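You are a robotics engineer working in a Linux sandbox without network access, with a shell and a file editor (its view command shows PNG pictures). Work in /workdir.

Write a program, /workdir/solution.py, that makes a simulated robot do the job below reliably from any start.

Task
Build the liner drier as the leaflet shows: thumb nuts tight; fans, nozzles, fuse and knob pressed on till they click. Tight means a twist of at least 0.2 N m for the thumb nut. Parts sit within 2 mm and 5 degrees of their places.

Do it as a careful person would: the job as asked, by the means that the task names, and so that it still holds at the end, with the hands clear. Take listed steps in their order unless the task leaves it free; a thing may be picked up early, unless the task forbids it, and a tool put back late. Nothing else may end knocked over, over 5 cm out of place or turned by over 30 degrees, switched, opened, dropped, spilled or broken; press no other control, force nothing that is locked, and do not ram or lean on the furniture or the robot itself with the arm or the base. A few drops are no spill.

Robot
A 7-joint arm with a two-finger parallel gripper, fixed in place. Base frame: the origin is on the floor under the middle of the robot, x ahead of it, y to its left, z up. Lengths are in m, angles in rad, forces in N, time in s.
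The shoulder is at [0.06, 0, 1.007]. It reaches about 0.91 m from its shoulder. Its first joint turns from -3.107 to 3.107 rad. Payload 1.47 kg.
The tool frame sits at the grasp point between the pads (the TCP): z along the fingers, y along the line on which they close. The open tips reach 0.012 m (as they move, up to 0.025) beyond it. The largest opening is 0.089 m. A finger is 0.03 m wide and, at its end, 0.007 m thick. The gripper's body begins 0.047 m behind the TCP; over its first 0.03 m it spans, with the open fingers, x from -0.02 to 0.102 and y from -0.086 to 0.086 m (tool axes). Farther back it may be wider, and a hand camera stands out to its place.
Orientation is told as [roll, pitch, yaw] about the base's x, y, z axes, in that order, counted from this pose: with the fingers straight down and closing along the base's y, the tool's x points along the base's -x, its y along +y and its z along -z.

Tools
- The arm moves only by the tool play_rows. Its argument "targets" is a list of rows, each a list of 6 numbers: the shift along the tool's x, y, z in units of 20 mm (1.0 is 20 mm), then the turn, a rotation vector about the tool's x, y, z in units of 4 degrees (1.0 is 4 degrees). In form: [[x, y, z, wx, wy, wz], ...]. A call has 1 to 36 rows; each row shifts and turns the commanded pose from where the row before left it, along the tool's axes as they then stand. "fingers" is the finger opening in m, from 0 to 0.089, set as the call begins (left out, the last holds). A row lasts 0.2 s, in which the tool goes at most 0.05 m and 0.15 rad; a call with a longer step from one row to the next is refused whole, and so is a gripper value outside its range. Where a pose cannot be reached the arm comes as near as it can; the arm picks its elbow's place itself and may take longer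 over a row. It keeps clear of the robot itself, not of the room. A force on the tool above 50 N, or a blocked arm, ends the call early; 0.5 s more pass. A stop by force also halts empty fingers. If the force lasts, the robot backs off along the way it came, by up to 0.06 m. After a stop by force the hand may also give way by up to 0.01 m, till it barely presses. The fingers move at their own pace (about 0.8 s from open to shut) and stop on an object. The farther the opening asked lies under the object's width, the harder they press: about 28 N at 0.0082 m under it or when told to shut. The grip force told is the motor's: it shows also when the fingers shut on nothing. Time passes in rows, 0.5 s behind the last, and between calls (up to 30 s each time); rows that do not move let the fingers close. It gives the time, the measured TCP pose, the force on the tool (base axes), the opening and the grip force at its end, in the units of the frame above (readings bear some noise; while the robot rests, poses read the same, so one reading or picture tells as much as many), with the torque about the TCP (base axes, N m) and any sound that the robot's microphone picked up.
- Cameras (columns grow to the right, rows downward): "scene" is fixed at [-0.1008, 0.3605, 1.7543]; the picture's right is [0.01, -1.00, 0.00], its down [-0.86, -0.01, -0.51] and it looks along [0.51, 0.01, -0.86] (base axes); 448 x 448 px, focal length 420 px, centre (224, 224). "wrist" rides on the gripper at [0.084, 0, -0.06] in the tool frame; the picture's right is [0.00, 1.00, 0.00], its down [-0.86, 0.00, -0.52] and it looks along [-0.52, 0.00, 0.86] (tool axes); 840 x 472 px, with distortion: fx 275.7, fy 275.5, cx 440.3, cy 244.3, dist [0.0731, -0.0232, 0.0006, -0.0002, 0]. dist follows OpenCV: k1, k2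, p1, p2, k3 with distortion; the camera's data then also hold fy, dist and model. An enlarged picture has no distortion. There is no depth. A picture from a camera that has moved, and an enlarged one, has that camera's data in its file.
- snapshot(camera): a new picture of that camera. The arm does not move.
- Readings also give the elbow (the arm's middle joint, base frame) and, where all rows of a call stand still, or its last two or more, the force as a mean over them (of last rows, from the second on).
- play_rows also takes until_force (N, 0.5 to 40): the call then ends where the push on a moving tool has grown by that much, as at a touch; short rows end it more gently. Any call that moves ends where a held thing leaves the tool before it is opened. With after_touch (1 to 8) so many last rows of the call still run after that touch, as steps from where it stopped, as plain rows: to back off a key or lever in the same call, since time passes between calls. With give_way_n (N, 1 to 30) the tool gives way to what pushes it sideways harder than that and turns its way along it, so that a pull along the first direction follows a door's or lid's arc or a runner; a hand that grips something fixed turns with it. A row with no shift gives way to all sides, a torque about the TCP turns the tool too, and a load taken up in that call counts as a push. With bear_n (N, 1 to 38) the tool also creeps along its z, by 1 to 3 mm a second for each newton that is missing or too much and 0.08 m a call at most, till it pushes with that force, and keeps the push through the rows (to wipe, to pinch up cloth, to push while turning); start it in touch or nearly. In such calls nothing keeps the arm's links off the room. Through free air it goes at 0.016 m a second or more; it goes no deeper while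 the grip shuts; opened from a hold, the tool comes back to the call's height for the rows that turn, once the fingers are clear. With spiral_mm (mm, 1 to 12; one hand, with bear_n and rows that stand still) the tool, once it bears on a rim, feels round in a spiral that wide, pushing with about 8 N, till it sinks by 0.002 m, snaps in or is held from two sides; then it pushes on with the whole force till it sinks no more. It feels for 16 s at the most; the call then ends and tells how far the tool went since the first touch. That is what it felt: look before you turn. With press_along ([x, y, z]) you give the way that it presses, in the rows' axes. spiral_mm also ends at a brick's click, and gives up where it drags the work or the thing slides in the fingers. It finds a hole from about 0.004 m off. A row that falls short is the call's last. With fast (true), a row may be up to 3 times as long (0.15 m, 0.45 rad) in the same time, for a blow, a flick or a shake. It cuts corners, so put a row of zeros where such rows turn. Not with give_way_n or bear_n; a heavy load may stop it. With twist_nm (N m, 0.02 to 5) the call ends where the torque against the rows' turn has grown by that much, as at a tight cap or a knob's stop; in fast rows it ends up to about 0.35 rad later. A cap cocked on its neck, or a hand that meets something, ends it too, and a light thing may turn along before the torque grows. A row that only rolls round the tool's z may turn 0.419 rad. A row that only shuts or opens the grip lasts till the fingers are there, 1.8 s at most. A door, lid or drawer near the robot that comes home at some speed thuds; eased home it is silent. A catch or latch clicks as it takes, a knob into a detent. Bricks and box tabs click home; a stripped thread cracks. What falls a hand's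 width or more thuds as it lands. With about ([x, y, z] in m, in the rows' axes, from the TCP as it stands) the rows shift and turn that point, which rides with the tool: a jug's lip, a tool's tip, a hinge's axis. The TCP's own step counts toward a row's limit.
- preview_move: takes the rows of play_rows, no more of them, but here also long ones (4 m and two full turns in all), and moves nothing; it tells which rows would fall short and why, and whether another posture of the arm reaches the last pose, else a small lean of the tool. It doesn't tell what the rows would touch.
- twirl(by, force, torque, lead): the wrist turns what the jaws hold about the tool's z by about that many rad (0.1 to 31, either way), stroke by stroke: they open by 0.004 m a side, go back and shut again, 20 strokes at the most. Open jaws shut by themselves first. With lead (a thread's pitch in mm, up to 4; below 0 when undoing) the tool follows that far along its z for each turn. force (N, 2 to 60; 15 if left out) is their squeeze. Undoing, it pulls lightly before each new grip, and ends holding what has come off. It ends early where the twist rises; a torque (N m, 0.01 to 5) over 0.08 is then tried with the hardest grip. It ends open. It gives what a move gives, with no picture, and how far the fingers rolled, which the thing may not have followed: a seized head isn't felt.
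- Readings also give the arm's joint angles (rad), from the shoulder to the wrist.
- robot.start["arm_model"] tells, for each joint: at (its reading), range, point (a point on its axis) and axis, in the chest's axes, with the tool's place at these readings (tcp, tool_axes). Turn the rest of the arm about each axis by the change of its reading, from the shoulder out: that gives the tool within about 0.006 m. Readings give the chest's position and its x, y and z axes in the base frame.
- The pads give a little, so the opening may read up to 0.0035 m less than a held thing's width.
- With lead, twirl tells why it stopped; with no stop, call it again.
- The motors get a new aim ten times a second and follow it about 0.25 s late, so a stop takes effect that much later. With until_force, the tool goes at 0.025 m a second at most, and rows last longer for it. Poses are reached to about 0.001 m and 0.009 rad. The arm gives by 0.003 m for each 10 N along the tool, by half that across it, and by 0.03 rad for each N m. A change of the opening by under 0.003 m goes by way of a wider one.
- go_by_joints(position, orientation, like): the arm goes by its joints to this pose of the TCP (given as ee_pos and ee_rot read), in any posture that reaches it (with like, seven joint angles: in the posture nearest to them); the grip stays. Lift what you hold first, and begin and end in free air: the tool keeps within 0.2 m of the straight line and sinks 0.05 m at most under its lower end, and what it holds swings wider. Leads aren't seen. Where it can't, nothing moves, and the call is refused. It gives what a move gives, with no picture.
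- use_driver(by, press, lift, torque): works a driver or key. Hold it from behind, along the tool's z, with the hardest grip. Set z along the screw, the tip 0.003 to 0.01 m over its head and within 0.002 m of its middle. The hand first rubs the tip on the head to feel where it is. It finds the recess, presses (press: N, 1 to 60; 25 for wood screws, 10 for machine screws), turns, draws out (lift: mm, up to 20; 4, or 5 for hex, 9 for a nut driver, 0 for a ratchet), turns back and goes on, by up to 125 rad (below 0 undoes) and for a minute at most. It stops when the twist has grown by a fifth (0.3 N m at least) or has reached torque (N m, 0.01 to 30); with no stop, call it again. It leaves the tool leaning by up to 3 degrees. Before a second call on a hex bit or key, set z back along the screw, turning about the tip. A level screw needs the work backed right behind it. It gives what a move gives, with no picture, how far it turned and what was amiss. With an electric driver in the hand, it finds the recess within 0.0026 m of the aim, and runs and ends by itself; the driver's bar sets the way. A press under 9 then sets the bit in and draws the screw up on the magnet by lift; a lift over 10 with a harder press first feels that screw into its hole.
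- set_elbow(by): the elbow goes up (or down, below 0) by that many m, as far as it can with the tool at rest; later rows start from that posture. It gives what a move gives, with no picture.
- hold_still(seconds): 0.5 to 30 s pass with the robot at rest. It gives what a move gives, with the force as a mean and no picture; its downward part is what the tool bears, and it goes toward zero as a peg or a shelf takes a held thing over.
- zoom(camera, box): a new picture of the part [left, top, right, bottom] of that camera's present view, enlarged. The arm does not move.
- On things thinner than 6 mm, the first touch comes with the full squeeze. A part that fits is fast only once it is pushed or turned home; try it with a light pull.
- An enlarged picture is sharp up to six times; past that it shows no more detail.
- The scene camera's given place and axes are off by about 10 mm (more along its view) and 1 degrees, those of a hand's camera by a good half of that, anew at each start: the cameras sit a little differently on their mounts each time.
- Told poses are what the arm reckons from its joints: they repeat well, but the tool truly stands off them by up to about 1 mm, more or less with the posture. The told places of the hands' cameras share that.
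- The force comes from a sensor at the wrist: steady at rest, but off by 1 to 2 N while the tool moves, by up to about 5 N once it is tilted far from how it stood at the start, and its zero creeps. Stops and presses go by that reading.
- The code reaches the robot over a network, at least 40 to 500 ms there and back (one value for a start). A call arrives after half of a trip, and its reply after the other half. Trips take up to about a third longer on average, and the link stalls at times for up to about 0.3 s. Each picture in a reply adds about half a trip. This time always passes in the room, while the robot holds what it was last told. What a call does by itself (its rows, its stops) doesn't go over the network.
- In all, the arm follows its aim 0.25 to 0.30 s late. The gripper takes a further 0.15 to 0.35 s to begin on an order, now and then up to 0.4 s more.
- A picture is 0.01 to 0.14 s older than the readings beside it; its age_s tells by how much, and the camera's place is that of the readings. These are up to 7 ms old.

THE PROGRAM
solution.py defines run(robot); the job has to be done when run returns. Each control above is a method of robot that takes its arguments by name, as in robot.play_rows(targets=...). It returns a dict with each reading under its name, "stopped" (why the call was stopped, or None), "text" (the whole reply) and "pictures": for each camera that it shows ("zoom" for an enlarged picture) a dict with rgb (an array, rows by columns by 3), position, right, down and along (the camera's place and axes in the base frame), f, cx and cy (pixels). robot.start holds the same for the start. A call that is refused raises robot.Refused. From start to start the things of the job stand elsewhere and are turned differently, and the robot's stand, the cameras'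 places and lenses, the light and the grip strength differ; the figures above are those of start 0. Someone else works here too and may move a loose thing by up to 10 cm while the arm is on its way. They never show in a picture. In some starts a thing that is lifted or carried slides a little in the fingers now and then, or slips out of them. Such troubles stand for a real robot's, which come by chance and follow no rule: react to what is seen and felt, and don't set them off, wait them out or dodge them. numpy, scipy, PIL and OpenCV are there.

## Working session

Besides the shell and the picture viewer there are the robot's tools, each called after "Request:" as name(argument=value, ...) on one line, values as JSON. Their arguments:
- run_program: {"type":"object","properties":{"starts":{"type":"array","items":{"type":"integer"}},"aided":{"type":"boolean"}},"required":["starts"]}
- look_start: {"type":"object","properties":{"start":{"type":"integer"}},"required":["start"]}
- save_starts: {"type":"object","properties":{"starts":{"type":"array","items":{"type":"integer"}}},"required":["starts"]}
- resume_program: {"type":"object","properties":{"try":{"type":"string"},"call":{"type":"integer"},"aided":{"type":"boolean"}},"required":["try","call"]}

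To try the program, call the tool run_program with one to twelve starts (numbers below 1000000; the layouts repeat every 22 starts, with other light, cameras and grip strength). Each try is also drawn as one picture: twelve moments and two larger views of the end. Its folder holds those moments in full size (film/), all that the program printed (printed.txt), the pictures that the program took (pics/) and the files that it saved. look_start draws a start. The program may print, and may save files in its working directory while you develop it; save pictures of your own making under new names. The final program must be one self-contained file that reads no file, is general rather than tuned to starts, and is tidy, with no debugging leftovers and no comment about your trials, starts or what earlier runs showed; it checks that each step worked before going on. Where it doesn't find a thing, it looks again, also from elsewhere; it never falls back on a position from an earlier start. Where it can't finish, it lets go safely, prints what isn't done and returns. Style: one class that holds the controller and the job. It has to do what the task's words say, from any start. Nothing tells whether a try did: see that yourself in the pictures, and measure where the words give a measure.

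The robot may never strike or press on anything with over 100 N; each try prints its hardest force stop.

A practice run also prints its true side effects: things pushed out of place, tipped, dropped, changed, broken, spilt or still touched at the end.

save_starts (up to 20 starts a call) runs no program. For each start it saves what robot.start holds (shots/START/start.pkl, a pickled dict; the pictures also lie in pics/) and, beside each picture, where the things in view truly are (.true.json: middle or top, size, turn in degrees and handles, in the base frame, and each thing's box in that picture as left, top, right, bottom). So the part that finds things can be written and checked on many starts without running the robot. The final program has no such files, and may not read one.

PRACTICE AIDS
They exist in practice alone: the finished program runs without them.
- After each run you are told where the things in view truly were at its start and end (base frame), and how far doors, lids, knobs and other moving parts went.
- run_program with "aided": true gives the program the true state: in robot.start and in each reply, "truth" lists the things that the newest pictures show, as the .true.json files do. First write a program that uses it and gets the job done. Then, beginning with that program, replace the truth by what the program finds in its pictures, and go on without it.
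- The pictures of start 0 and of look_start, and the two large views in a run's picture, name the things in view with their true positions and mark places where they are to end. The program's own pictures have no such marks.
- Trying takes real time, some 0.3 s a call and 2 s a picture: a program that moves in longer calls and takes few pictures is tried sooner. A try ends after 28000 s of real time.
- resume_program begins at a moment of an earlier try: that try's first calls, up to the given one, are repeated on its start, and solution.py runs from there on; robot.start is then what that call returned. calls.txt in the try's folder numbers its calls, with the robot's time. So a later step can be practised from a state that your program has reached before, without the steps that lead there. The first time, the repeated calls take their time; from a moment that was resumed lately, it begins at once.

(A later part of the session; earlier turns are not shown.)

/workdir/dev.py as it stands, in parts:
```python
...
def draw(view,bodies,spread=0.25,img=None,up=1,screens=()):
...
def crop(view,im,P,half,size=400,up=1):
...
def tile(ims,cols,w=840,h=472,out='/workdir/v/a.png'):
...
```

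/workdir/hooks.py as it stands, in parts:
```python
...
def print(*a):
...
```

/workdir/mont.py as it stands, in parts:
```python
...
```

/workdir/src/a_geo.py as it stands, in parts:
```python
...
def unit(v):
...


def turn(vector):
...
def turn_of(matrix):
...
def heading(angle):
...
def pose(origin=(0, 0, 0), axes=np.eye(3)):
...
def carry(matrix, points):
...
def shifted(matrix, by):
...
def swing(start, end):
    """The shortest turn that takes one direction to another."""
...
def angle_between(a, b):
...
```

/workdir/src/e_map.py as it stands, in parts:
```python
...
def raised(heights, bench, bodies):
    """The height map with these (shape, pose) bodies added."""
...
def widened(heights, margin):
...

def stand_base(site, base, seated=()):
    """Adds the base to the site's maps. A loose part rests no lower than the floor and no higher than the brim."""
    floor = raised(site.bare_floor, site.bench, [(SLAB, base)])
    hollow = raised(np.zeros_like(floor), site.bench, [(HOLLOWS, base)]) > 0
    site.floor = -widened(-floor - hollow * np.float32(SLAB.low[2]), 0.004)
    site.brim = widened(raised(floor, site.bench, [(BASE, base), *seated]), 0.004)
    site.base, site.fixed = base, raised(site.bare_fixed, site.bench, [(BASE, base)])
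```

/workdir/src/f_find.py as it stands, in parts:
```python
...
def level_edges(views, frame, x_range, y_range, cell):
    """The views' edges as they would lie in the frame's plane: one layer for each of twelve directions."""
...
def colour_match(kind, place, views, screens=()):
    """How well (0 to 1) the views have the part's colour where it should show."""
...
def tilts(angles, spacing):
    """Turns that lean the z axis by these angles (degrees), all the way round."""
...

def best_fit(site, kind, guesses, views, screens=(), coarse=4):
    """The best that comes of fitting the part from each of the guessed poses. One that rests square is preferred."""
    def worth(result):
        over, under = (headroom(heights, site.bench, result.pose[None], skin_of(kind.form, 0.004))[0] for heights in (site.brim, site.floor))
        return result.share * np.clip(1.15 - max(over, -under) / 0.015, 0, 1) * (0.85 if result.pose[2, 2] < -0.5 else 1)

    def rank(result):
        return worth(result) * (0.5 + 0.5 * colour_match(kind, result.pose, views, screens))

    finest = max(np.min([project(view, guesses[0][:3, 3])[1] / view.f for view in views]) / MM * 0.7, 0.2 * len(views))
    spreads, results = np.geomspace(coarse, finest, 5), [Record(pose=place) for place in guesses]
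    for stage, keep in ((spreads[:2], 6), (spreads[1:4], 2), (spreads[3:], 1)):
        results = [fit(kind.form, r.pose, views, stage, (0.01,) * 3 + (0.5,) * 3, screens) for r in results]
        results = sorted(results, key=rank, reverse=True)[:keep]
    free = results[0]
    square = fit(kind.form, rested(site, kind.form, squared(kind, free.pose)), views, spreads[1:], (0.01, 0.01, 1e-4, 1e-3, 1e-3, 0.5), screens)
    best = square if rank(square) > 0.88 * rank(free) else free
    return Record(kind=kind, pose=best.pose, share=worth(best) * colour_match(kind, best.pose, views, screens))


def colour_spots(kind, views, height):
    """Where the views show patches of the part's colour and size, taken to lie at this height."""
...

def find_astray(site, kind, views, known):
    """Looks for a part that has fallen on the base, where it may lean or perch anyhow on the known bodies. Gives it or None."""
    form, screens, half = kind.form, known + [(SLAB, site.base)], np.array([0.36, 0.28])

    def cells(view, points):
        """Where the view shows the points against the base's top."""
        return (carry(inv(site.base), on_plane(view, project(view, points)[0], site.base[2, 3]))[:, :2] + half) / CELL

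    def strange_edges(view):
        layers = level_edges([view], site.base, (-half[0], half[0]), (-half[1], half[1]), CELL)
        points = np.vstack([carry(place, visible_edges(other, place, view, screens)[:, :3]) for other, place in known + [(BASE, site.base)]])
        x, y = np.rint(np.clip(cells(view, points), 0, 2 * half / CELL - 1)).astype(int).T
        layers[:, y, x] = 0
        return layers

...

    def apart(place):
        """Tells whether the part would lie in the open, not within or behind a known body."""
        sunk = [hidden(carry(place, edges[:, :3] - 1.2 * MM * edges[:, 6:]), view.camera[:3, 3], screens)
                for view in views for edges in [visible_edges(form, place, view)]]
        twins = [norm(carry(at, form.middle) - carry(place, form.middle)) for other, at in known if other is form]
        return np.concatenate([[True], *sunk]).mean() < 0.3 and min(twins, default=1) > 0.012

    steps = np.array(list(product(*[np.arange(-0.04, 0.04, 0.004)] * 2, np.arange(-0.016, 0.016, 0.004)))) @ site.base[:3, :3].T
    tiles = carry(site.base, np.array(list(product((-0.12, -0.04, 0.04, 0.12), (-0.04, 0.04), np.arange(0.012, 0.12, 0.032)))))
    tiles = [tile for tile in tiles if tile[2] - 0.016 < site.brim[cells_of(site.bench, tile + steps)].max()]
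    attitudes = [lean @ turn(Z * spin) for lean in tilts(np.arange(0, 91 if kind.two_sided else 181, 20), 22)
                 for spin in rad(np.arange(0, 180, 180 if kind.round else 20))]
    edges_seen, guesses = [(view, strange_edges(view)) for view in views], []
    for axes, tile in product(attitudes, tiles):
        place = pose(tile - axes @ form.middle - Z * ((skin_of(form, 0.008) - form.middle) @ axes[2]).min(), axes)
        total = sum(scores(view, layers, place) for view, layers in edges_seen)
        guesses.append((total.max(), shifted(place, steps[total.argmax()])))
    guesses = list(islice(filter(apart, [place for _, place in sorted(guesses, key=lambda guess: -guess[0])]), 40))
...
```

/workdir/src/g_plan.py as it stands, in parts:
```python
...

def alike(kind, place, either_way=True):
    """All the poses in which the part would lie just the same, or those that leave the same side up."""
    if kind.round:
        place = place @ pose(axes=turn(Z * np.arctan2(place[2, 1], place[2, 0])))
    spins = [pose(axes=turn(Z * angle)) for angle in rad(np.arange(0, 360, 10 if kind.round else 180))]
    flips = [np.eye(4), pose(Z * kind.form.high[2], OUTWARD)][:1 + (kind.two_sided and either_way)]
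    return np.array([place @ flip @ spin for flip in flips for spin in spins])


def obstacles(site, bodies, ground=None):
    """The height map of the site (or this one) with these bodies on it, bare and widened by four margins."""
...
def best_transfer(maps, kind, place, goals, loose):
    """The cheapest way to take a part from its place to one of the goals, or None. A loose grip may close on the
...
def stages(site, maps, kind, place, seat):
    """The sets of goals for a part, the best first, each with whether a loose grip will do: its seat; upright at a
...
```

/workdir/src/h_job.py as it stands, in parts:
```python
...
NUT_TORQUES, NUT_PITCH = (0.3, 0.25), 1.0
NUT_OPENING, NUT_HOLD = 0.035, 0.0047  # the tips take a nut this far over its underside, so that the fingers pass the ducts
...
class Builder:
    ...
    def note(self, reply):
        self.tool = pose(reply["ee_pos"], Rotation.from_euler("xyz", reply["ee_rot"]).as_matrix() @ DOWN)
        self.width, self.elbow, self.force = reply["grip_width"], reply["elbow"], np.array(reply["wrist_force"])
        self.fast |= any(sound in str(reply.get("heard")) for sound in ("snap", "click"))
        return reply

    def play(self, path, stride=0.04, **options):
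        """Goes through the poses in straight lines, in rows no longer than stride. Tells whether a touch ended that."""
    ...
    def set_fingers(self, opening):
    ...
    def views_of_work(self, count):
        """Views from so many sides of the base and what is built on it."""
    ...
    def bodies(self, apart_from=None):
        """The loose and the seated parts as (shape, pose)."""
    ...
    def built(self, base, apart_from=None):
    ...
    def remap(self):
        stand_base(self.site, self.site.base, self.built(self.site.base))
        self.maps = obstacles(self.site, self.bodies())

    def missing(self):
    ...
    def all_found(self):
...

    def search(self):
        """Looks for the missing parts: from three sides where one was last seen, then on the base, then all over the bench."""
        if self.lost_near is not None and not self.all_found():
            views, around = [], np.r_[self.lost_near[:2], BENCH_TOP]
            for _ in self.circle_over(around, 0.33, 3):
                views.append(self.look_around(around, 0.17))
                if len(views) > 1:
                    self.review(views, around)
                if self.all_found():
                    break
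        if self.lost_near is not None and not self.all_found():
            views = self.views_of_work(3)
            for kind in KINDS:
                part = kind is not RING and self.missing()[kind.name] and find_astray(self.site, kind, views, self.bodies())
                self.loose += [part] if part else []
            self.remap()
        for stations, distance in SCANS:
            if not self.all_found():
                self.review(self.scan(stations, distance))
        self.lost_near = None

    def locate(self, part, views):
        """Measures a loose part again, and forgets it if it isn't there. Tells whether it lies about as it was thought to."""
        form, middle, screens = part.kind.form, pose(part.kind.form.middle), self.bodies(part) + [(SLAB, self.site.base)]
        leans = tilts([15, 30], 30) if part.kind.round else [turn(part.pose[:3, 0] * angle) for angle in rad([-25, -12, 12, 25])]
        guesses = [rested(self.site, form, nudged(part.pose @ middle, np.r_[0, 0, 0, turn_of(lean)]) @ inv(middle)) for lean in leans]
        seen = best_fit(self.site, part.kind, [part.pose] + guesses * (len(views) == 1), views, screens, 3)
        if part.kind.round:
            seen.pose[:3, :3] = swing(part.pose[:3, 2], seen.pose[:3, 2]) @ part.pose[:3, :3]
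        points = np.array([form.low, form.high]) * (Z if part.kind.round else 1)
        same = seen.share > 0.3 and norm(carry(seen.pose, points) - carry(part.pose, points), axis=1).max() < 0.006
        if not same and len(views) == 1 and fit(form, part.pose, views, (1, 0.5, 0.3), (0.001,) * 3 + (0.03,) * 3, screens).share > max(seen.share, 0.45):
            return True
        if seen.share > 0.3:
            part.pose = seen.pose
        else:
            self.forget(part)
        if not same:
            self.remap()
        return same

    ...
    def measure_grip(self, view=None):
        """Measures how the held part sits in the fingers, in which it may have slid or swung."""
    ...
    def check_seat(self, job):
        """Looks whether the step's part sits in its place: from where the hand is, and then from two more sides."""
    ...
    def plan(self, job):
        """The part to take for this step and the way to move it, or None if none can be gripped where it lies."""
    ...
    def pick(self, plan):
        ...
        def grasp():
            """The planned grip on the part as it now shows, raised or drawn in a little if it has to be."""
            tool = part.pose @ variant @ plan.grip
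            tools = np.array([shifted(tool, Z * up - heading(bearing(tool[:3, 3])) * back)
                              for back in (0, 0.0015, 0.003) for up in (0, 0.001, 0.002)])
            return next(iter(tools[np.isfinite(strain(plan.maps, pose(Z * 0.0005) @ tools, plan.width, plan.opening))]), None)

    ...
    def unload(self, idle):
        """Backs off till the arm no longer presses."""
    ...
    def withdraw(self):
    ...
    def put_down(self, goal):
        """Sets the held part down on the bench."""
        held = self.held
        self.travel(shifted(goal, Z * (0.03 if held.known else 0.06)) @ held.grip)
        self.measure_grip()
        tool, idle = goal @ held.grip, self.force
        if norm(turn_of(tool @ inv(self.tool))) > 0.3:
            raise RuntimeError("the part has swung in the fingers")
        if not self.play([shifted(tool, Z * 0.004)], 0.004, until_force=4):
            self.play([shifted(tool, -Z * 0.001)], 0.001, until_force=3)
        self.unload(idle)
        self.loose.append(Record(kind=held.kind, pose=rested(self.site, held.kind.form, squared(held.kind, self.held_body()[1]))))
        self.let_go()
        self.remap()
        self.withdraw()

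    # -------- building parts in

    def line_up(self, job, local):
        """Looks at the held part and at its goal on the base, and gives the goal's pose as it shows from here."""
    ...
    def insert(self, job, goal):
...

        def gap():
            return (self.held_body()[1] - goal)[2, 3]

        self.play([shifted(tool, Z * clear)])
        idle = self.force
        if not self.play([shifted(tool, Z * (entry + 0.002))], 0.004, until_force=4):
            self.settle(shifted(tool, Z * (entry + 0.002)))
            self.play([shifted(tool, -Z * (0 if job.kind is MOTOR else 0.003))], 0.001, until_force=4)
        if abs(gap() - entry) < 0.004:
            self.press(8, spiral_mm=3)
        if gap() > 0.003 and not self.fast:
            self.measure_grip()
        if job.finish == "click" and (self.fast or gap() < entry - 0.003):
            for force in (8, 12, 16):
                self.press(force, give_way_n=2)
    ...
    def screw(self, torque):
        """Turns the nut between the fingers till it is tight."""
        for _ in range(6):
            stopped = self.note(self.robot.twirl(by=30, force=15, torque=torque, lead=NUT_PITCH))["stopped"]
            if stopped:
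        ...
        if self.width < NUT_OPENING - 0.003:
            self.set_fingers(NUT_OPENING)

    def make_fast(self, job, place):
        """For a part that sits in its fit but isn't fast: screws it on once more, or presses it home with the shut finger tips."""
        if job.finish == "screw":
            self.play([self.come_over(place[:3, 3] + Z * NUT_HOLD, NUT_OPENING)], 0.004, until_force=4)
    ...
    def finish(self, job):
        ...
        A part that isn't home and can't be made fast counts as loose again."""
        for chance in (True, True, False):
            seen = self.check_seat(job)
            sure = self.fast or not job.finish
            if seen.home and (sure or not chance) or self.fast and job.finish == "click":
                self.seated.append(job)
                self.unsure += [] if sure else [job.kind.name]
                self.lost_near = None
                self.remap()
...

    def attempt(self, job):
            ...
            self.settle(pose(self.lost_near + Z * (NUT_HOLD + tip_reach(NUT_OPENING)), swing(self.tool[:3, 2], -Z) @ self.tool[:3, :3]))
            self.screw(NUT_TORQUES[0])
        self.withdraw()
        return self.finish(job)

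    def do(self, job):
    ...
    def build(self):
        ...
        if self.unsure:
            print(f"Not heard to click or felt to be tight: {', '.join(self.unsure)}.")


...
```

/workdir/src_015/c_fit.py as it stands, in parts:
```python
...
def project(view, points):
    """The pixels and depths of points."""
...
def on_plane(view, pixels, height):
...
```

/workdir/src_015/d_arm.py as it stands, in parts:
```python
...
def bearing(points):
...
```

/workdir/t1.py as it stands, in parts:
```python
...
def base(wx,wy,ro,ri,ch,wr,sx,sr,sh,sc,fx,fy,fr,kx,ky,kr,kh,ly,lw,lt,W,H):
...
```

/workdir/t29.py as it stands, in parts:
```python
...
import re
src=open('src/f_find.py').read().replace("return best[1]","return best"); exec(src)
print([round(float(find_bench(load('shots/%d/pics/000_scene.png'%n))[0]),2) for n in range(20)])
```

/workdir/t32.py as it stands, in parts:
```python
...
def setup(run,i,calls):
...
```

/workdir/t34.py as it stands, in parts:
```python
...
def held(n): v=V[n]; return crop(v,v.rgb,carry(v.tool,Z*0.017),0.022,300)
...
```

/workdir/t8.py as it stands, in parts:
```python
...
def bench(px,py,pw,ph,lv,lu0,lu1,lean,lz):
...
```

View /workdir/v/a.png

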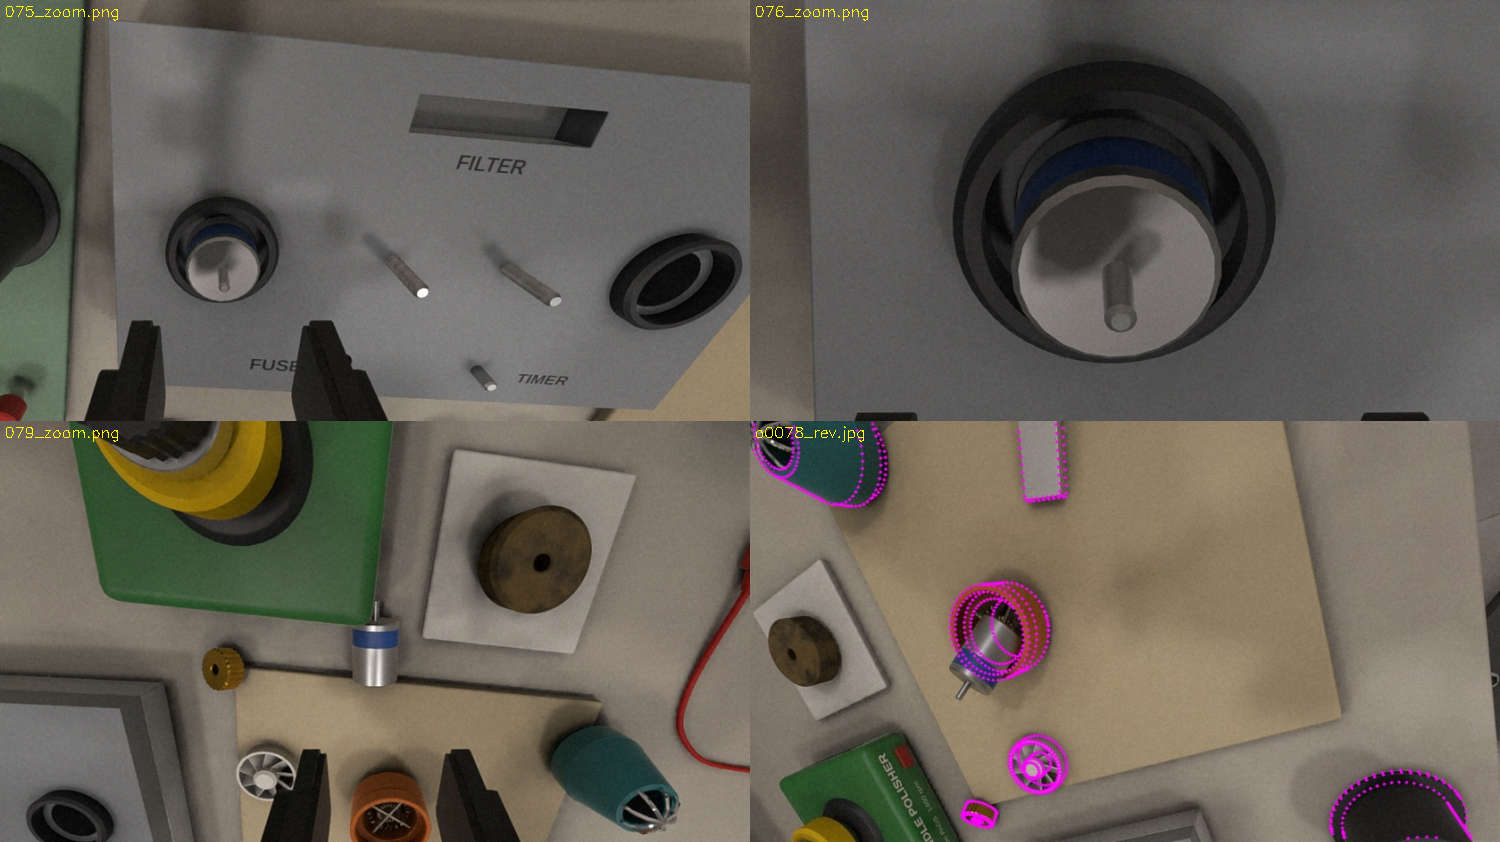

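```bash
cd /workdir; cp -r src src_020; python3 - <<'P'
import re
def sub(path, old, new):
    s=open(path).read(); assert s.count(old)==1,(path,old[:50],s.count(old)); open(path,'w').write(s.replace(old,new))
H='src/h_job.py'; F='src/f_find.py'; G='src/g_plan.py'; E='src/e_map.py'
# ---- nut one-sided
sub(G,'''def alike(kind, place, either_way=True):
''','''def turned_over(kind):
    return pose(Z * kind.form.high[2], OUTWARD)


def alike(kind, place, either_way=True):
''')
sub(G,'''    flips = [np.eye(4), pose(Z * kind.form.high[2], OUTWARD)][:1 + (kind.two_sided and either_way)]
''','''    flips = [np.eye(4), turned_over(kind)][:1 + (kind.two_sided and either_way and kind is not NUT)]
''')
sub(H,'''            self.play([shifted(tool, -Z * (0 if job.kind is MOTOR else 0.003))], 0.001, until_force=4)
''','''            self.play([shifted(tool, -Z * (0 if job.kind is MOTOR else 0.006 if job.kind is NUT else 0.003))], 0.001, until_force=4)
''')
sub(H,'''        if gap() > 0.003 and not self.fast:
            self.measure_grip()
''','''        if abs(gap()) > 0.003 and not self.fast:
            self.measure_grip()
''')
sub(H,'''        self.unload(idle)
        if self.fast or gap() < (entry - 0.003 if job.finish == "click" else max(0.003, entry - 0.008)):
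            return True
        self.play([shifted(self.tool, Z * (max(entry - gap(), 0) + 0.005))], 0.005)
        return False
''','''        self.unload(idle)
        upside_down = job.kind is NUT and gap() < -0.003  # it looks the same either way up, but then its thread doesn't catch
        if not upside_down and (self.fast or gap() < (entry - 0.003 if job.finish == "click" else max(0.003, entry - 0.008))):
            return True
        self.play([shifted(self.tool, Z * (max(entry - gap(), 0) + 0.005))], 0.005)
        if upside_down:
            held.grip = turned_over(NUT) @ held.grip
        return False
''')
sub(H,'''        """Turns the nut between the fingers till it is tight."""
        for _ in range(6):
''','''        """Turns the nut between the fingers till it is tight, then lifts the hand and turns the wrist back from its end."""
        for _ in range(5):
''')
sub(H,'''            self.set_fingers(NUT_OPENING)

    def make_fast''','''            self.set_fingers(NUT_OPENING)
        self.withdraw()
        self.play([self.tool @ pose(axes=turn(Z * (np.clip(self.wrist_angle, -2, 2) - self.wrist_angle)))])

    def make_fast''')
sub(H,'''            self.unload(idle)
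        self.withdraw()

    def finish''','''            self.unload(idle)
            self.withdraw()

    def finish''')
sub(H,'''            self.screw(NUT_TORQUES[0])
        self.withdraw()
''','''            self.screw(NUT_TORQUES[0])
        else:
            self.withdraw()
''')
sub(H,'''        self.width, self.elbow, self.force = reply["grip_width"], reply["elbow"], np.array(reply["wrist_force"])
''','''        self.width, self.force = reply["grip_width"], np.array(reply["wrist_force"])
        self.elbow, self.wrist_angle = reply["elbow"], reply["joint angles"][6]
''')
sub(H,'''        for chance in (True, True, False):
            seen = self.check_seat(job)
            sure = self.fast or not job.finish
            if seen.home and (sure or not chance) or self.fast and job.finish == "click":
''','''        for chance in (True, True, False):
            seen = self.check_seat(job)
            sure = self.fast or not job.finish
            if seen.home and not sure and job.kind is NUT and not chance:
                seen.pose = seen.pose @ turned_over(NUT)
            elif seen.home and (sure or not chance) or self.fast and job.finish == "click":
''')
sub(H,'''            print(f"Not heard to click or felt to be tight: {', '.join(self.unsure)}.")''','''            print(f"In place, but not heard to click: {', '.join(self.unsure)}.")''')
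# ---- locate keeps to the nearer fit
sub(H,'''        if part.kind.round:
            seen.pose[:3, :3] = swing(part.pose[:3, 2], seen.pose[:3, 2]) @ part.pose[:3, :3]
        points = np.array([form.low, form.high]) * (Z if part.kind.round else 1)
        same = seen.share > 0.3 and norm(carry(seen.pose, points) - carry(part.pose, points), axis=1).max() < 0.006
        if not same and len(views) == 1 and fit(form, part.pose, views, (1, 0.5, 0.3), (0.001,) * 3 + (0.03,) * 3, screens).share > max(seen.share, 0.45):
            return True
        if seen.share > 0.3:
''','''        if seen.share < 0.3 or distance(part.kind, seen.pose, part.pose) > 0.002:
            near = fit(form, part.pose, views, (1, 0.5, 0.3), (0.001,) * 3 + (0.03,) * 3, screens)
            seen = near if near.share > max(seen.share, 0.45) else seen
        if part.kind.round:
            seen.pose[:3, :3] = swing(part.pose[:3, 2], seen.pose[:3, 2]) @ part.pose[:3, :3]
        same = seen.share > 0.3 and distance(part.kind, seen.pose, part.pose) < 0.006
        if seen.share > 0.3:
''')
sub(F,'''def best_fit(site''','''def distance(kind, place, other):
    """How far the part's ends or corners are apart in two poses."""
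    points = np.array([kind.form.low, kind.form.high]) * (Z if kind.round else 1)
    return norm(carry(place, points) - carry(other, points), axis=1).max()


def best_fit(site''')
sub(H,'''            """The planned grip on the part as it now shows, raised or drawn in a little if it has to be."""
            tool = part.pose @ variant @ plan.grip
            tools = np.array([shifted(tool, Z * up - heading(bearing(tool[:3, 3])) * back)
                              for back in (0, 0.0015, 0.003) for up in (0, 0.001, 0.002)])
''','''            """The planned grip on the part as it now shows. If it has to be, it is raised or drawn in a little, or not turned along."""
            tool, planned = part.pose @ variant @ plan.grip, plan.start @ plan.grip
            frames = [tool[:3, :3], planned[:3, :3]][:1 + (norm(turn_of(tool @ inv(planned))) < rad(6))]
            tools = np.array([pose(tool[:3, 3] + Z * up - heading(bearing(tool[:3, 3])) * back, axes)
                              for axes in frames for back in (0, 0.0015, 0.003) for up in (0, 0.001, 0.002)])
''')
# ---- astray anywhere
sub(E,'''def stand_base(site, base, seated=()):
    """Adds the base to the site's maps. A loose part rests no lower than the floor and no higher than the brim."""
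''','''def brim(site, bodies):
    """How high a loose part may rest, with these bodies on the bench."""
    return widened(raised(np.maximum(site.bare_floor, site.stand), site.bench, bodies), 0.004)


def stand_base(site, base):
    """Adds the base to the site's maps. A loose part rests no lower than the floor."""
''')
sub(E,'''    site.brim = widened(raised(floor, site.bench, [(BASE, base), *seated]), 0.004)
''','''    site.stand = raised(site.bare_floor, site.bench, [(BASE, base)])
''')
sub(E,'raised(np.maximum(site.bare_floor, site.stand), site.bench','raised(site.stand, site.bench')
sub(H,'stand_base(self.site, self.site.base, self.built(self.site.base))','stand_base(self.site, self.site.base)')
sub(F,'''for heights in (site.brim, site.floor))''','''for heights in (highest, site.floor))''')
sub(F,'''    finest = max(np.min(''','''    highest = brim(site, screens)
    finest = max(np.min(''')
sub(F,'''def find_astray(site, kind, views, known):
    """Looks for a part that has fallen on the base, where it may lean or perch anyhow on the known bodies. Gives it or None."""
''','''def find_astray(site, kind, views, known, level, rows):
    """Looks for a fallen part that may lean or perch anyhow on the base or the known bodies, in a box 0.32 m long
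    that stands on a level frame and is made of rows 0.08 m wide. Gives the part or None."""
''')
s=open(F).read(); i=s.index('def find_astray')
a,b=s[:i],s[i:]
b=b.replace('''against the base's top''','against the level').replace('carry(inv(site.base), on_plane(view, project(view, points)[0], site.base[2, 3]))','carry(inv(level), on_plane(view, project(view, points)[0], level[2, 3]))')
b=b.replace('level_edges([view], site.base,','level_edges([view], level,').replace('@ site.base[:3, :3].T','@ level[:3, :3].T')
b=b.replace('tiles = carry(site.base, np.array(list(product((-0.12, -0.04, 0.04, 0.12), (-0.04, 0.04), np.arange(0.012, 0.12, 0.032)))))','tiles, highest = product((-0.12, -0.04, 0.04, 0.12), rows, np.arange(0.012, 0.12, 0.032)), brim(site, known)')
b=b.replace('tiles = [tile for tile in tiles if tile[2] - 0.016 < site.brim[cells_of','tiles = [tile for tile in carry(level, np.array(list(tiles))) if tile[2] - 0.016 < highest[cells_of')
b=b.replace('np.array([0.36, 0.28])','np.array([0.36, 0.24 + max(rows)])')
open(F,'w').write(a+b)
sub(H,'''        """Looks for the missing parts: from three sides where one was last seen, then on the base, then all over the bench."""
        if self.lost_near is not None and not self.all_found():
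''','''        """Looks for the missing parts: from three sides where one was last seen, then on the base, then all over the bench."""
        if self.lost_near is not None and not self.all_found():
''')
sub(H,'''                if self.all_found():
                    break
        if self.lost_near is not None and not self.all_found():
            views = self.views_of_work(3)
            for kind in KINDS:
                part = kind is not RING and self.missing()[kind.name] and find_astray(self.site, kind, views, self.bodies())
                self.loose += [part] if part else []
            self.remap()
''','''                if self.all_found():
                    break
            self.seek_astray(views, pose(around - Z * 0.008, self.site.bench[:3, :3]), (-0.12, -0.04, 0.04, 0.12))
            if not self.all_found():
                self.seek_astray(self.views_of_work(3), self.site.base, (-0.04, 0.04))
''')
sub(H,'''    def search(self):''','''    def seek_astray(self, views, level, rows):
        for kind in KINDS:
            part = kind is not RING and self.missing()[kind.name] and views and find_astray(self.site, kind, views, self.bodies(), level, rows)
            if part:
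                self.loose.append(part)
                self.remap()

    def search(self):''')
P
sed -n '/^def find_astray/,$p' src/f_find.py; cat dev.py | head -60; grep -n "brim\|stand_base" t*.py hooks*.py dev.py | head -20
```

```text
def find_astray(site, kind, views, known, level, rows):
    """Looks for a fallen part that may lean or perch anyhow on the base or the known bodies, in a box 0.32 m long
    that stands on a level frame and is made of rows 0.08 m wide. Gives the part or None."""
    form, screens, half = kind.form, known + [(SLAB, site.base)], np.array([0.36, 0.24 + max(rows)])

    def cells(view, points):
        """Where the view shows the points against the level."""
        return (carry(inv(level), on_plane(view, project(view, points)[0], level[2, 3]))[:, :2] + half) / CELL

    def strange_edges(view):
        layers = level_edges([view], level, (-half[0], half[0]), (-half[1], half[1]), CELL)
        points = np.vstack([carry(place, visible_edges(other, place, view, screens)[:, :3]) for other, place in known + [(BASE, site.base)]])
        x, y = np.rint(np.clip(cells(view, points), 0, 2 * half / CELL - 1)).astype(int).T
        layers[:, y, x] = 0
        return layers

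    def scores(view, layers, place):
        """How well the part's edges would match after each of the steps."""
        edges, middle = visible_edges(form, place, view), carry(place, form.middle)
        edges = edges[::len(edges) // 60 + 1]
        at, ahead = (cells(view, carry(place, edges[:, :3] + edges[:, 3:6] * along)) for along in (0, MM))
        ways = np.rint(np.arctan2(*(ahead - at).T[::-1]) / np.pi * 12 + 6).astype(int) % 12
        index = np.ravel_multi_index((ways, *np.rint(at).astype(int).T[::-1]), layers.shape, mode="clip")
        shifts = np.rint(cells(view, middle + steps) - cells(view, middle[None])).astype(int) @ [1, layers.shape[2]]
        return layers.take(index[:, None] + shifts, mode="clip").sum(axis=0) / max(len(edges), 30)

    def apart(place):
        """Tells whether the part would lie in the open, not within or behind a known body."""
        sunk = [hidden(carry(place, edges[:, :3] - 1.2 * MM * edges[:, 6:]), view.camera[:3, 3], screens)
                for view in views for edges in [visible_edges(form, place, view)]]
        twins = [norm(carry(at, form.middle) - carry(place, form.middle)) for other, at in known if other is form]
        return np.concatenate([[True], *sunk]).mean() < 0.3 and min(twins, default=1) > 0.012

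    steps = np.array(list(product(*[np.arange(-0.04, 0.04, 0.004)] * 2, np.arange(-0.016, 0.016, 0.004)))) @ level[:3, :3].T
    tiles, highest = product((-0.12, -0.04, 0.04, 0.12), rows, np.arange(0.012, 0.12, 0.032)), brim(site, known)
    tiles = [tile for tile in carry(level, np.array(list(tiles))) if tile[2] - 0.016 < highest[cells_of(site.bench, tile + steps)].max()]
    attitudes = [lean @ turn(Z * spin) for lean in tilts(np.arange(0, 91 if kind.two_sided else 181, 20), 22)
                 for spin in rad(np.arange(0, 180, 180 if kind.round else 20))]
    edges_seen, guesses = [(view, strange_edges(view)) for view in views], []
    for axes, tile in product(attitudes, tiles):
        place = pose(tile - axes @ form.middle - Z * ((skin_of(form, 0.008) - form.middle) @ axes[2]).min(), axes)
        total = sum(scores(view, layers, place) for view, layers in edges_seen)
        guesses.append((total.max(), shifted(place, steps[total.argmax()])))
    guesses = list(islice(filter(apart, [place for _, place in sorted(guesses, key=lambda guess: -guess[0])]), 40))
    part = guesses and best_fit(site, kind, guesses, views, screens)
    return part if part and part.share > 0.47 and apart(part.pose) else None


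import glob,json,sys,os,pickle,time
from PIL import Image
_src=sorted(glob.glob('/workdir/src/*.py'))
for _f in _src: exec(compile(open(_f).read(),_f,'exec'),globals())
from mont import mont
np.set_printoptions(precision=4,suppress=True,linewidth=170)
def load_pic(f):
    d=json.load(open(f.replace('.png','.json'))); d['rgb']=np.array(Image.open(f).convert('RGB')); return d
def load(f): return make_view(load_pic(f))
def draw(view,bodies,spread=0.25,img=None,up=1,screens=()):
    im=view.rgb.copy() if img is None else img
    if up!=1: im=cv2.resize(im,None,fx=up,fy=up,interpolation=cv2.INTER_CUBIC)
    for form,place in bodies:
        e=visible_edges(form,place,view,screens)
        if len(e)<1: continue
        pts,off,ac,w=match_edges(view,place,e,spread*MM)
        px=(project(view,pts)[0]+.5)*up-.5
        for p,k in zip(px,w): cv2.circle(im,(int(p[0]*16),int(p[1]*16)),16,(0,255,0) if k>.4 else (255,0,255),-1,cv2.LINE_AA,4)
    return im
def crop(view,im,P,half,size=400,up=1):
    px,d=project(view,np.array(P)); h=half*view.f/d*up; px=px*up
    M=np.array([[size/2/h,0,size/2-px[0]*size/2/h],[0,size/2/h,size/2-px[1]*size/2/h]])
    return cv2.warpAffine(im,M,(size,size),flags=cv2.INTER_CUBIC)
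def fit_dims(make,dims,free,groups,spreads=(1,.5,.3,.2,.15),hold=(0.02,)*3+(1,)*3):
    """groups: list of [pose, views]; alternates with a joint solve on dims (mm)."""
    dims=dict(dims)
    for sp in spreads:
      for it in range(3):
        form=make(**dims); n=len(free); N=n+6*len(groups); H=np.zeros((N,N)); g=np.zeros(N)
        H[:n,:n]=np.eye(n)/1.0**2
        forms=[make(**{**dims,k:dims[k]+1e-4}) for k in free]
        for gi,G in enumerate(groups):
            s=slice(n+6*gi,n+6*gi+6); H[s,s]+=np.diag(1/np.square(hold))
            for v in G[1]:
                eye=carry(inv(G[0]),v.camera[:3,3])
                al=lambda f:np.vstack([f.edges]+[outline(x,eye) for x in f.solids if x.profile is not None])
                E=al(form); ok=inside(v,project(v,carry(G[0],E[:,:3]))[0])&~hidden(carry(G[0],E[:,:3]+.15*MM*E[:,6:]),v.camera[:3,3],[(form,G[0])]+v.screens)
                if ok.sum()<5: continue
                pts,off,ac,w=match_edges(v,G[0],E[ok],sp*MM)
                J=np.zeros((len(pts),N)); J[:,s]=np.c_[ac,np.cross(pts-G[0][:3,3],ac)]
                for k,f in enumerate(forms):
                    E2=al(f)
                    if len(E2)==len(E): J[:,k]=np.sum(((E2[ok,:3]-E[ok,:3])/1e-4)@G[0][:3,:3].T*ac,1)
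                W=J.T*w/(2*sp*MM)**2; H+=W@J; g+=W@off
        d=np.linalg.solve(H,g)
        for k,name in enumerate(free): dims[name]+=d[k]
        for gi,G in enumerate(groups): G[0]=nudged(G[0],d[n+6*gi:n+6*gi+6])
    sd=np.sqrt(np.diag(np.linalg.inv(H))[:n])
    print({k:(round(float(dims[k]),2),round(float(s),2)) for k,s in zip(free,sd)})
    return dims
import types
class _U(pickle.Unpickler):
    def find_class(s,m,n):
        return super().find_class(m,n)
def datasets():
    D={}
    for f in sorted(glob.glob('/workdir/runs/0*_start*/data.pkl')):
        D[int(f.split('_start')[1].split('/')[0])]=f
    return dict(sorted(D.items()))
def get(n): return pickle.load(open(datasets()[n],'rb'))
t15.py:7:    site=survey_site(V,d['bench']); stand_base(site,d['B']); t1=time.time()
t18.py:10:    vs=V[2*i:2*i+2]; fl=np.full(MAP_SIZE,p[2],np.float32); site=Record(bench=pose([0.4,0.3,0.74]),floor=fl,brim=fl)
t20.py:6:    site=Record(bench=bench,bare_floor=bf,bare_fixed=bx); stand_base(site,B)
t32.py:5:    built=[(j.kind.form,base@j.seat) for j in STEPS[:i]]; stand_base(site,base,built)
t33.py:13:    site,views,built,loose=setup(run,15,calls); built.append((NOZZLE.form,site.base@STEPS[15].seat)); stand_base(site,site.base,built)
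hooks.py:66:    b.site = Record(bench=st['site'][0], bare_floor=st['site'][1], bare_fixed=st['site'][2]); stand_base(b.site, st['site'][3]); b.site.tall = [(f, p) for (f, _), p in zip((LEAFLET, POLISHER), st.get('tall', []))]
```

```bash
cd /workdir; sed -i 's/stand_base(site,base,built)/stand_base(site,base)/' t32.py; sed -i 's/stand_base(site,site.base,built)/stand_base(site,site.base)/' t33.py; cat > t35.py <<'P'
from t32 import *
site,views,built,loose=setup('020_start29',1,(74,76,78))
loose=[l for l in loose if l[0] is not MOTOR.form]
around=np.array([0.66,0.23,BENCH_TOP]); level=pose(around-Z*0.008,site.bench[:3,:3]); rows=(-0.12,-0.04,0.04,0.12)
t=time.process_time(); r=find_astray(site,MOTOR,views,built+loose,level,rows)
print(r and (r.share,carry(r.pose,MOTOR.form.middle),np.degrees(angle_between(r.pose[:3,2],Z))),time.process_time()-t,flush=True)
if r:
    tile([crop(v,draw(v,[(MOTOR.form,r.pose)],0.5,screens=loose),carry(r.pose,MOTOR.form.middle),0.06,330) for v in views],3,330,330)
    maps=obstacles(site,built+loose)
    for g,l in stages(site,maps,MOTOR,r.pose,site.base@shifted(STEPS[1].seat,Z*0.007)):
        p=best_transfer(maps,MOTOR,r.pose,g,l)
        if p: print('plan',p.cost,p.final,p.loose); break
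    for k in (FAN,NUT,KNOB,FUSE,BARREL,NOZZLE,DUCT,FILTER,BAR,MOTOR):
        t=time.process_time(); q=find_astray(site,k,views,built+loose+[(MOTOR.form,r.pose)],level,rows); print('false',k.name,q and (q.share,q.pose[:3,3]),'%.0f s'%(time.process_time()-t),flush=True)
P
export OMP_NUM_THREADS=1; python3 t35.py & (cat t15.py | head -30; cat v/t15_after.txt | cut -c1-200 | head -20); wait
```

```text
from dev import *
FR=pickle.load(open('v/frames.pkl','rb'))
for n in map(int,sys.argv[1:]):
    d=getc(n); V=d['views']; cast=np.median([cast_of(w.rgb) for w in V],0)
    for v in V: v.cast=cast
    tr=truths(d['truth']); t0=time.time()
    site=survey_site(V,d['bench']); stand_base(site,d['B']); t1=time.time()
    P=find_parts(site,V,{k.name:k.count for k in KINDS},[],shifted(site.bench,Z*.004),(-0.5,0.7),(-0.22,0.28))
    out=[]
    for k in KINDS:
        o=[]
        for p in P:
            if p.kind is k:
                c=carry(p.pose,k.form.middle); e,tt=min([(norm(c-t['centre'])*1000,t['tilt']) for kk,t in tr if kk is k],default=(-1,0))
                ti=np.degrees(angle_between(p.pose[:3,2],Z))
                o.append('%.2f'%p.share+(' e%d'%e if e>3 else '')+(' %d°/%d'%(ti,tt) if abs(ti-tt)>4 else ''))
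        out.append(k.name[:3]+':'+','.join(o)+(' MISSING' if len(o)<k.count else ''))
    print(n,'t%.0f+%.0f'%(t1-t0,time.time()-t1),'b',((site.bench-FR[n])[:2,3]*1000).round(0),[(carry(inv(site.bench),p[:3,3])[:2]*1000).round(0).tolist() for f,p in site.tall],*out)
    pickle.dump((site.bench,site.bare_floor,site.bare_fixed,[(p.kind.name,p.pose,p.share) for p in P]),open('v/parts%d.pkl'%n,'wb'))
0 t2+14 b [0. 0.] [[-1.0, 195.0], [199.0, 241.0]] duc:0.66,0.69 hea:0.56,0.59 noz:0.56,0.46 fil:0.50 cla:0.73 e3 6°/0 fan:0.57,0.48 e5 13°/0 thu:0.62,0.49 kno:0.49 fus:0.68 spa:0.75 mot:0.49,0.42
1 t2+10 b [-0. -0.] [[0.0, 196.0], [201.0, 240.0]] duc:0.59,0.58 hea:0.63,0.68 noz:0.61,0.63 fil:0.57 cla:0.85 fan:0.52,0.59 thu:0.53,0.52 kno:0.61 fus:0.58 spa:0.70 mot:0.50 e4,0.44 e3
2 t2+20 b [ 0. -0.] [[-2.0, 210.0], [199.0, 240.0]] duc:0.74,0.60 hea:0.68,0.60 noz:0.66,0.57 fil:0.59 cla:0.71 4°/0 fan:0.61,0.61 thu:0.62,0.45 kno:0.68 fus:0.61 spa:0.67 mot:0.55,0.51
3 t2+12 b [0. 0.] [[-0.0, 195.0], [201.0, 241.0]] duc:0.65,0.68 hea:0.63,0.59 noz:0.61,0.52 fil:0.60 cla:0.55 fan:0.58,0.55 thu:0.63,0.60 kno:0.62 fus:0.67 spa:0.58 mot:0.47,0.42
4 t2+11 b [0. 0.] [[-0.0, 195.0], [199.0, 240.0]] duc:0.64,0.72 hea:0.67,0.61 noz:0.65,0.49 fil:0.61 cla:0.66 fan:0.55 e3 18°/12,0.67 thu:0.62,0.56 kno:0.61 fus:0.67 spa:0.64 mot:0.46,0.40
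5 t2+10 b [0. 0.] [[-0.0, 195.0], [199.0, 241.0]] duc:0.71,0.71 hea:0.56,0.68 noz:0.65,0.62 fil:0.63 cla:0.77 e3 fan:0.59,0.58 thu:0.58,0.65 kno:0.62 fus:0.69 spa:0.59 mot:0.53,0.46
6 t2+11 b [ 0. -0.] [[-0.0, 195.0], [199.0, 240.0]] duc:0.61,0.59 hea:0.60,0.64 noz:0.55,0.48 fil:0.59 cla:0.75 fan:0.54,0.63 thu:0.55,0.63 kno:0.64 fus:0.63 spa:0.52 mot:0.49,0.47
7 t2+12 b [0. 0.] [[-1.0, 195.0], [200.0, 240.0]] duc:0.63,0.59 hea:0.67,0.59 noz:0.62,0.50 fil:0.54 cla:0.67 fan:0.64,0.60 thu:0.53 36°/32,0.52 kno:0.66 fus:0.66 spa:0.77 mot:0.53,0.52
8 t2+9 b [-0. -0.] [[0.0, 196.0], [201.0, 240.0]] duc:0.56,0.61 hea:0.60,0.36 e5 0°/15 noz:0.63,0.54 fil:0.58 cla:0.81 fan:0.59,0.59 thu:0.61,0.59 kno:0.57 fus:0.68 spa:0.60 mot:0.51,0.57
10 t2+11 b [0. 0.] [[-5.0, 197.0], [199.0, 241.0]] duc:0.68,0.75 hea:0.75,0.67 noz:0.53,0.66 fil:0.63 cla:0.69 fan:0.63,0.64 thu:0.65,0.43 kno:0.68 6°/0 fus:0.66 spa:0.65 mot:0.59,0.48
11 t2+14 b [ 0. -0.] [[-2.0, 196.0], [198.0, 241.0]] duc:0.64,0.70 hea:0.59,0.64 noz:0.49,0.49 fil:0.56 cla:0.77 4°/0 fan:0.51,0.65 thu:0.51,0.48 e4 44°/40 kno:0.55 fus:0.59 spa:0.62 mot:0.54,0.47
15 t2+12 b [-0. -0.] [[-0.0, 194.0], [201.0, 239.0]] duc:0.63,0.57 e3 hea:0.51,0.54 noz:0.54,0.47 fil:0.53 e3 cla:0.51 fan:0.67,0.55 e4 12°/0 thu:0.62,0.51 kno:0.65 fus:0.60 spa:0.63 mot:0.60,0.43
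16 t2+10 b [0. 0.] [[-0.0, 195.0], [200.0, 241.0]] duc:0.68,0.77 hea:0.68,0.70 noz:0.65,0.61 fil:0.57 cla:0.88 fan:0.63,0.64 thu:0.59,0.67 kno:0.64 fus:0.60 spa:0.64 mot:0.63,0.50
19 t2+13 b [-0.  0.] [[-0.0, 196.0], [200.0, 241.0]] duc:0.67,0.60 hea:0.55,0.58 noz:0.53,0.46 fil:0.55 cla:0.67 fan:0.56,0.65 thu:0.58,0.66 kno:0.65 fus:0.55 spa:0.59 mot:0.45,0.41
None 21.276961895000003
```

```bash
cd /workdir; cat > t36.py <<'P'
from t32 import *
import dev
site,views,built,loose=setup('020_start29',1,(74,76,78))
loose=[l for l in loose if l[0] is not MOTOR.form]
for f,p in loose:
    if f is BARREL.form: print(p[:3,3])
known=built+loose
around=np.array([0.66,0.23,BENCH_TOP]); level=pose(around-Z*0.008,site.bench[:3,:3]); rows=(-0.12,-0.04,0.04,0.12)
bf=dev.best_fit
def spy(site,kind,guesses,*a):
    r=bf(site,kind,guesses,*a)
    print('n',len(guesses),[ (carry(g,kind.form.middle)*1000).round().tolist()+[round(np.degrees(angle_between(g[:3,2],Z)))] for g in guesses[:8]]); print('best',r.share,carry(r.pose,kind.form.middle),np.degrees(angle_between(r.pose[:3,2],Z)))
    spy.r=r
    return r
dev.best_fit=spy
r=find_astray(site,MOTOR,views,known,level,rows)
a=spy.r
mid=np.array([0.686,0.196,0.795])
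b=spy(site,MOTOR,[pose(mid-ax@MOTOR.form.middle,ax) for ax in tilts([40,55,70,85],15)],views,known+[(SLAB,site.base)])
print('raw',fit(MOTOR.form,b.pose,views,(0.6,),screens=known).share,'colour',colour_match(MOTOR,b.pose,views,known))
tile([crop(v,draw(v,[(MOTOR.form,r.pose)],0.5,screens=loose),carry(r.pose,MOTOR.form.middle),0.06,330) for r in (a,b) for v in views],3,330,330)
P
export OMP_NUM_THREADS=1; python3 t36.py
```

```text
[0.6899 0.2059 0.748 ]
[0.2088 0.5908 0.748 ]
n 40 [[524.0, 270.0, 751.0, 160], [530.0, 264.0, 756.0, 140], [677.0, 196.0, 787.0, 160], [685.0, 188.0, 785.0, 180], [691.0, 188.0, 788.0, 160], [527.0, 267.0, 756.0, 140], [688.0, 185.0, 792.0, 160], [677.0, 190.0, 791.0, 160]]
best 0.2564980138284273 [0.686  0.1896 0.7832] 171.97373452841572
n 82 [[686.0, 196.0, 795.0, 40], [686.0, 196.0, 795.0, 40], [686.0, 196.0, 795.0, 40], [686.0, 196.0, 795.0, 40], [686.0, 196.0, 795.0, 40], [686.0, 196.0, 795.0, 40], [686.0, 196.0, 795.0, 40], [686.0, 196.0, 795.0, 40]]
best 0.28707956227708303 [0.6824 0.2002 0.798 ] 55.4935052051088
raw 0.28475853224836667 colour 1
```

View /workdir/v/a.png

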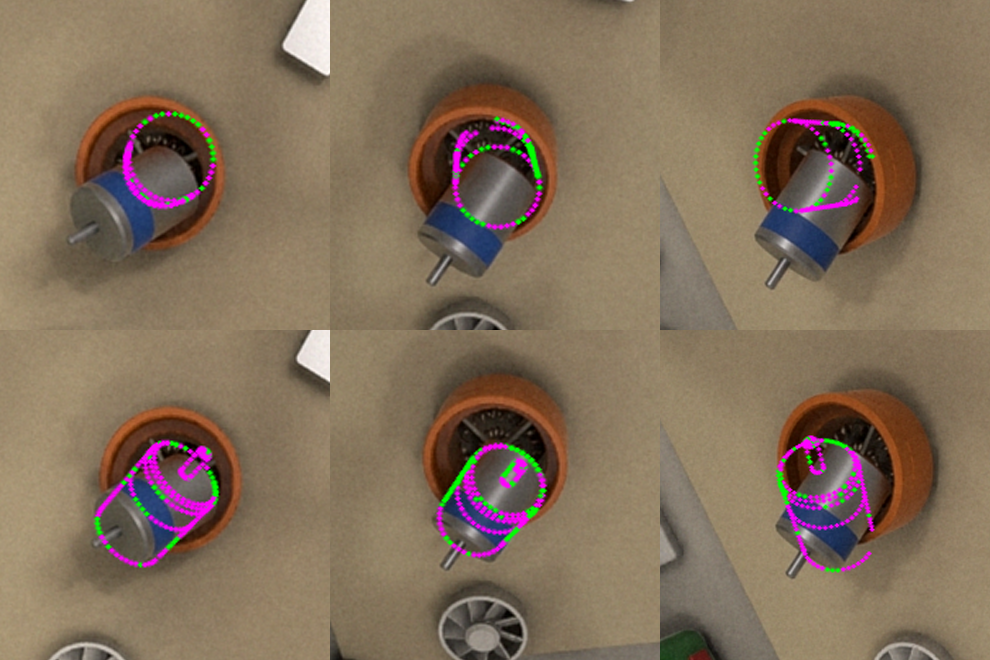

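```bash
cd /workdir; cat > t36.py <<'P'
from t32 import *
import dev
site,views,built,loose=setup('020_start29',1,(74,76,78))
loose=[l for l in loose if l[0] is not MOTOR.form]
for i,(f,p) in enumerate(loose):
    if f is BARREL.form and p[0,3]>0.6: loose[i]=(f,best_fit(site,BARREL,[pose([0.687,0.196,0.748])],views).pose); print(loose[i][1][:3,3])
known=built+loose
around=np.array([0.66,0.23,BENCH_TOP]); level=pose(around-Z*0.008,site.bench[:3,:3]); rows=(-0.12,-0.04,0.04,0.12)
bf=dev.best_fit
def spy(site,kind,guesses,*a):
    r=bf(site,kind,guesses,*a)
    print('n',len(guesses),[ (carry(g,kind.form.middle)*1000).round().tolist()+[round(np.degrees(angle_between(g[:3,2],Z)))] for g in guesses[:12]]); print('best',r.share,carry(r.pose,kind.form.middle),np.degrees(angle_between(r.pose[:3,2],Z)))
    spy.r=r
    return r
dev.best_fit=spy
r=find_astray(site,MOTOR,views,known,level,rows)
a=spy.r
spots=[]
A=np.zeros((3,3));B=np.zeros(3)
for v in views:
    s=min(colour_spots(MOTOR,[v],0.8),key=lambda s:norm(s-[0.686,0.196,0.8])); d=unit(s-v.camera[:3,3]); M=np.eye(3)-np.outer(d,d); A+=M; B+=M@s
mid=np.linalg.solve(A,B)-Z*0.008; print('band',mid)
b=spy(site,MOTOR,[pose(mid-ax@MOTOR.mark,ax) for ax in tilts([30,45,60,75],15)],views,known+[(SLAB,site.base)])
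print('raw',fit(MOTOR.form,b.pose,views,(0.6,),screens=known).share,'colour',colour_match(MOTOR,b.pose,views,known))
tile([crop(v,draw(v,[(MOTOR.form,r.pose)],0.5,screens=loose),carry(r.pose,MOTOR.form.middle),0.06,330) for r in (a,b) for v in views],3,330,330)
P
export OMP_NUM_THREADS=1; python3 t36.py
```

```text
[0.6867 0.196  0.748 ]
n 40 [[524.0, 270.0, 751.0, 160], [530.0, 264.0, 756.0, 140], [527.0, 267.0, 756.0, 140], [680.0, 199.0, 775.0, 160], [680.0, 199.0, 791.0, 140], [530.0, 270.0, 752.0, 60], [691.0, 188.0, 796.0, 160], [521.0, 272.0, 747.0, 140], [524.0, 270.0, 753.0, 180], [524.0, 270.0, 752.0, 160], [685.0, 199.0, 780.0, 160], [688.0, 196.0, 764.0, 160]]
best 0.5759298462850225 [0.6816 0.211  0.795 ] 51.485870181884955
band [0.6811 0.209  0.7923]
n 73 [[681.0, 211.0, 789.0, 30], [680.0, 211.0, 789.0, 30], [679.0, 210.0, 789.0, 30], [679.0, 209.0, 789.0, 30], [679.0, 208.0, 789.0, 30], [680.0, 207.0, 789.0, 30], [681.0, 207.0, 789.0, 30], [682.0, 207.0, 789.0, 30], [683.0, 208.0, 789.0, 30], [683.0, 209.0, 789.0, 30], [683.0, 210.0, 789.0, 30], [682.0, 211.0, 789.0, 30]]
best 0.5793514426691174 [0.6816 0.211  0.795 ] 51.49092983170958
raw 0.574792783607486 colour 1
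```

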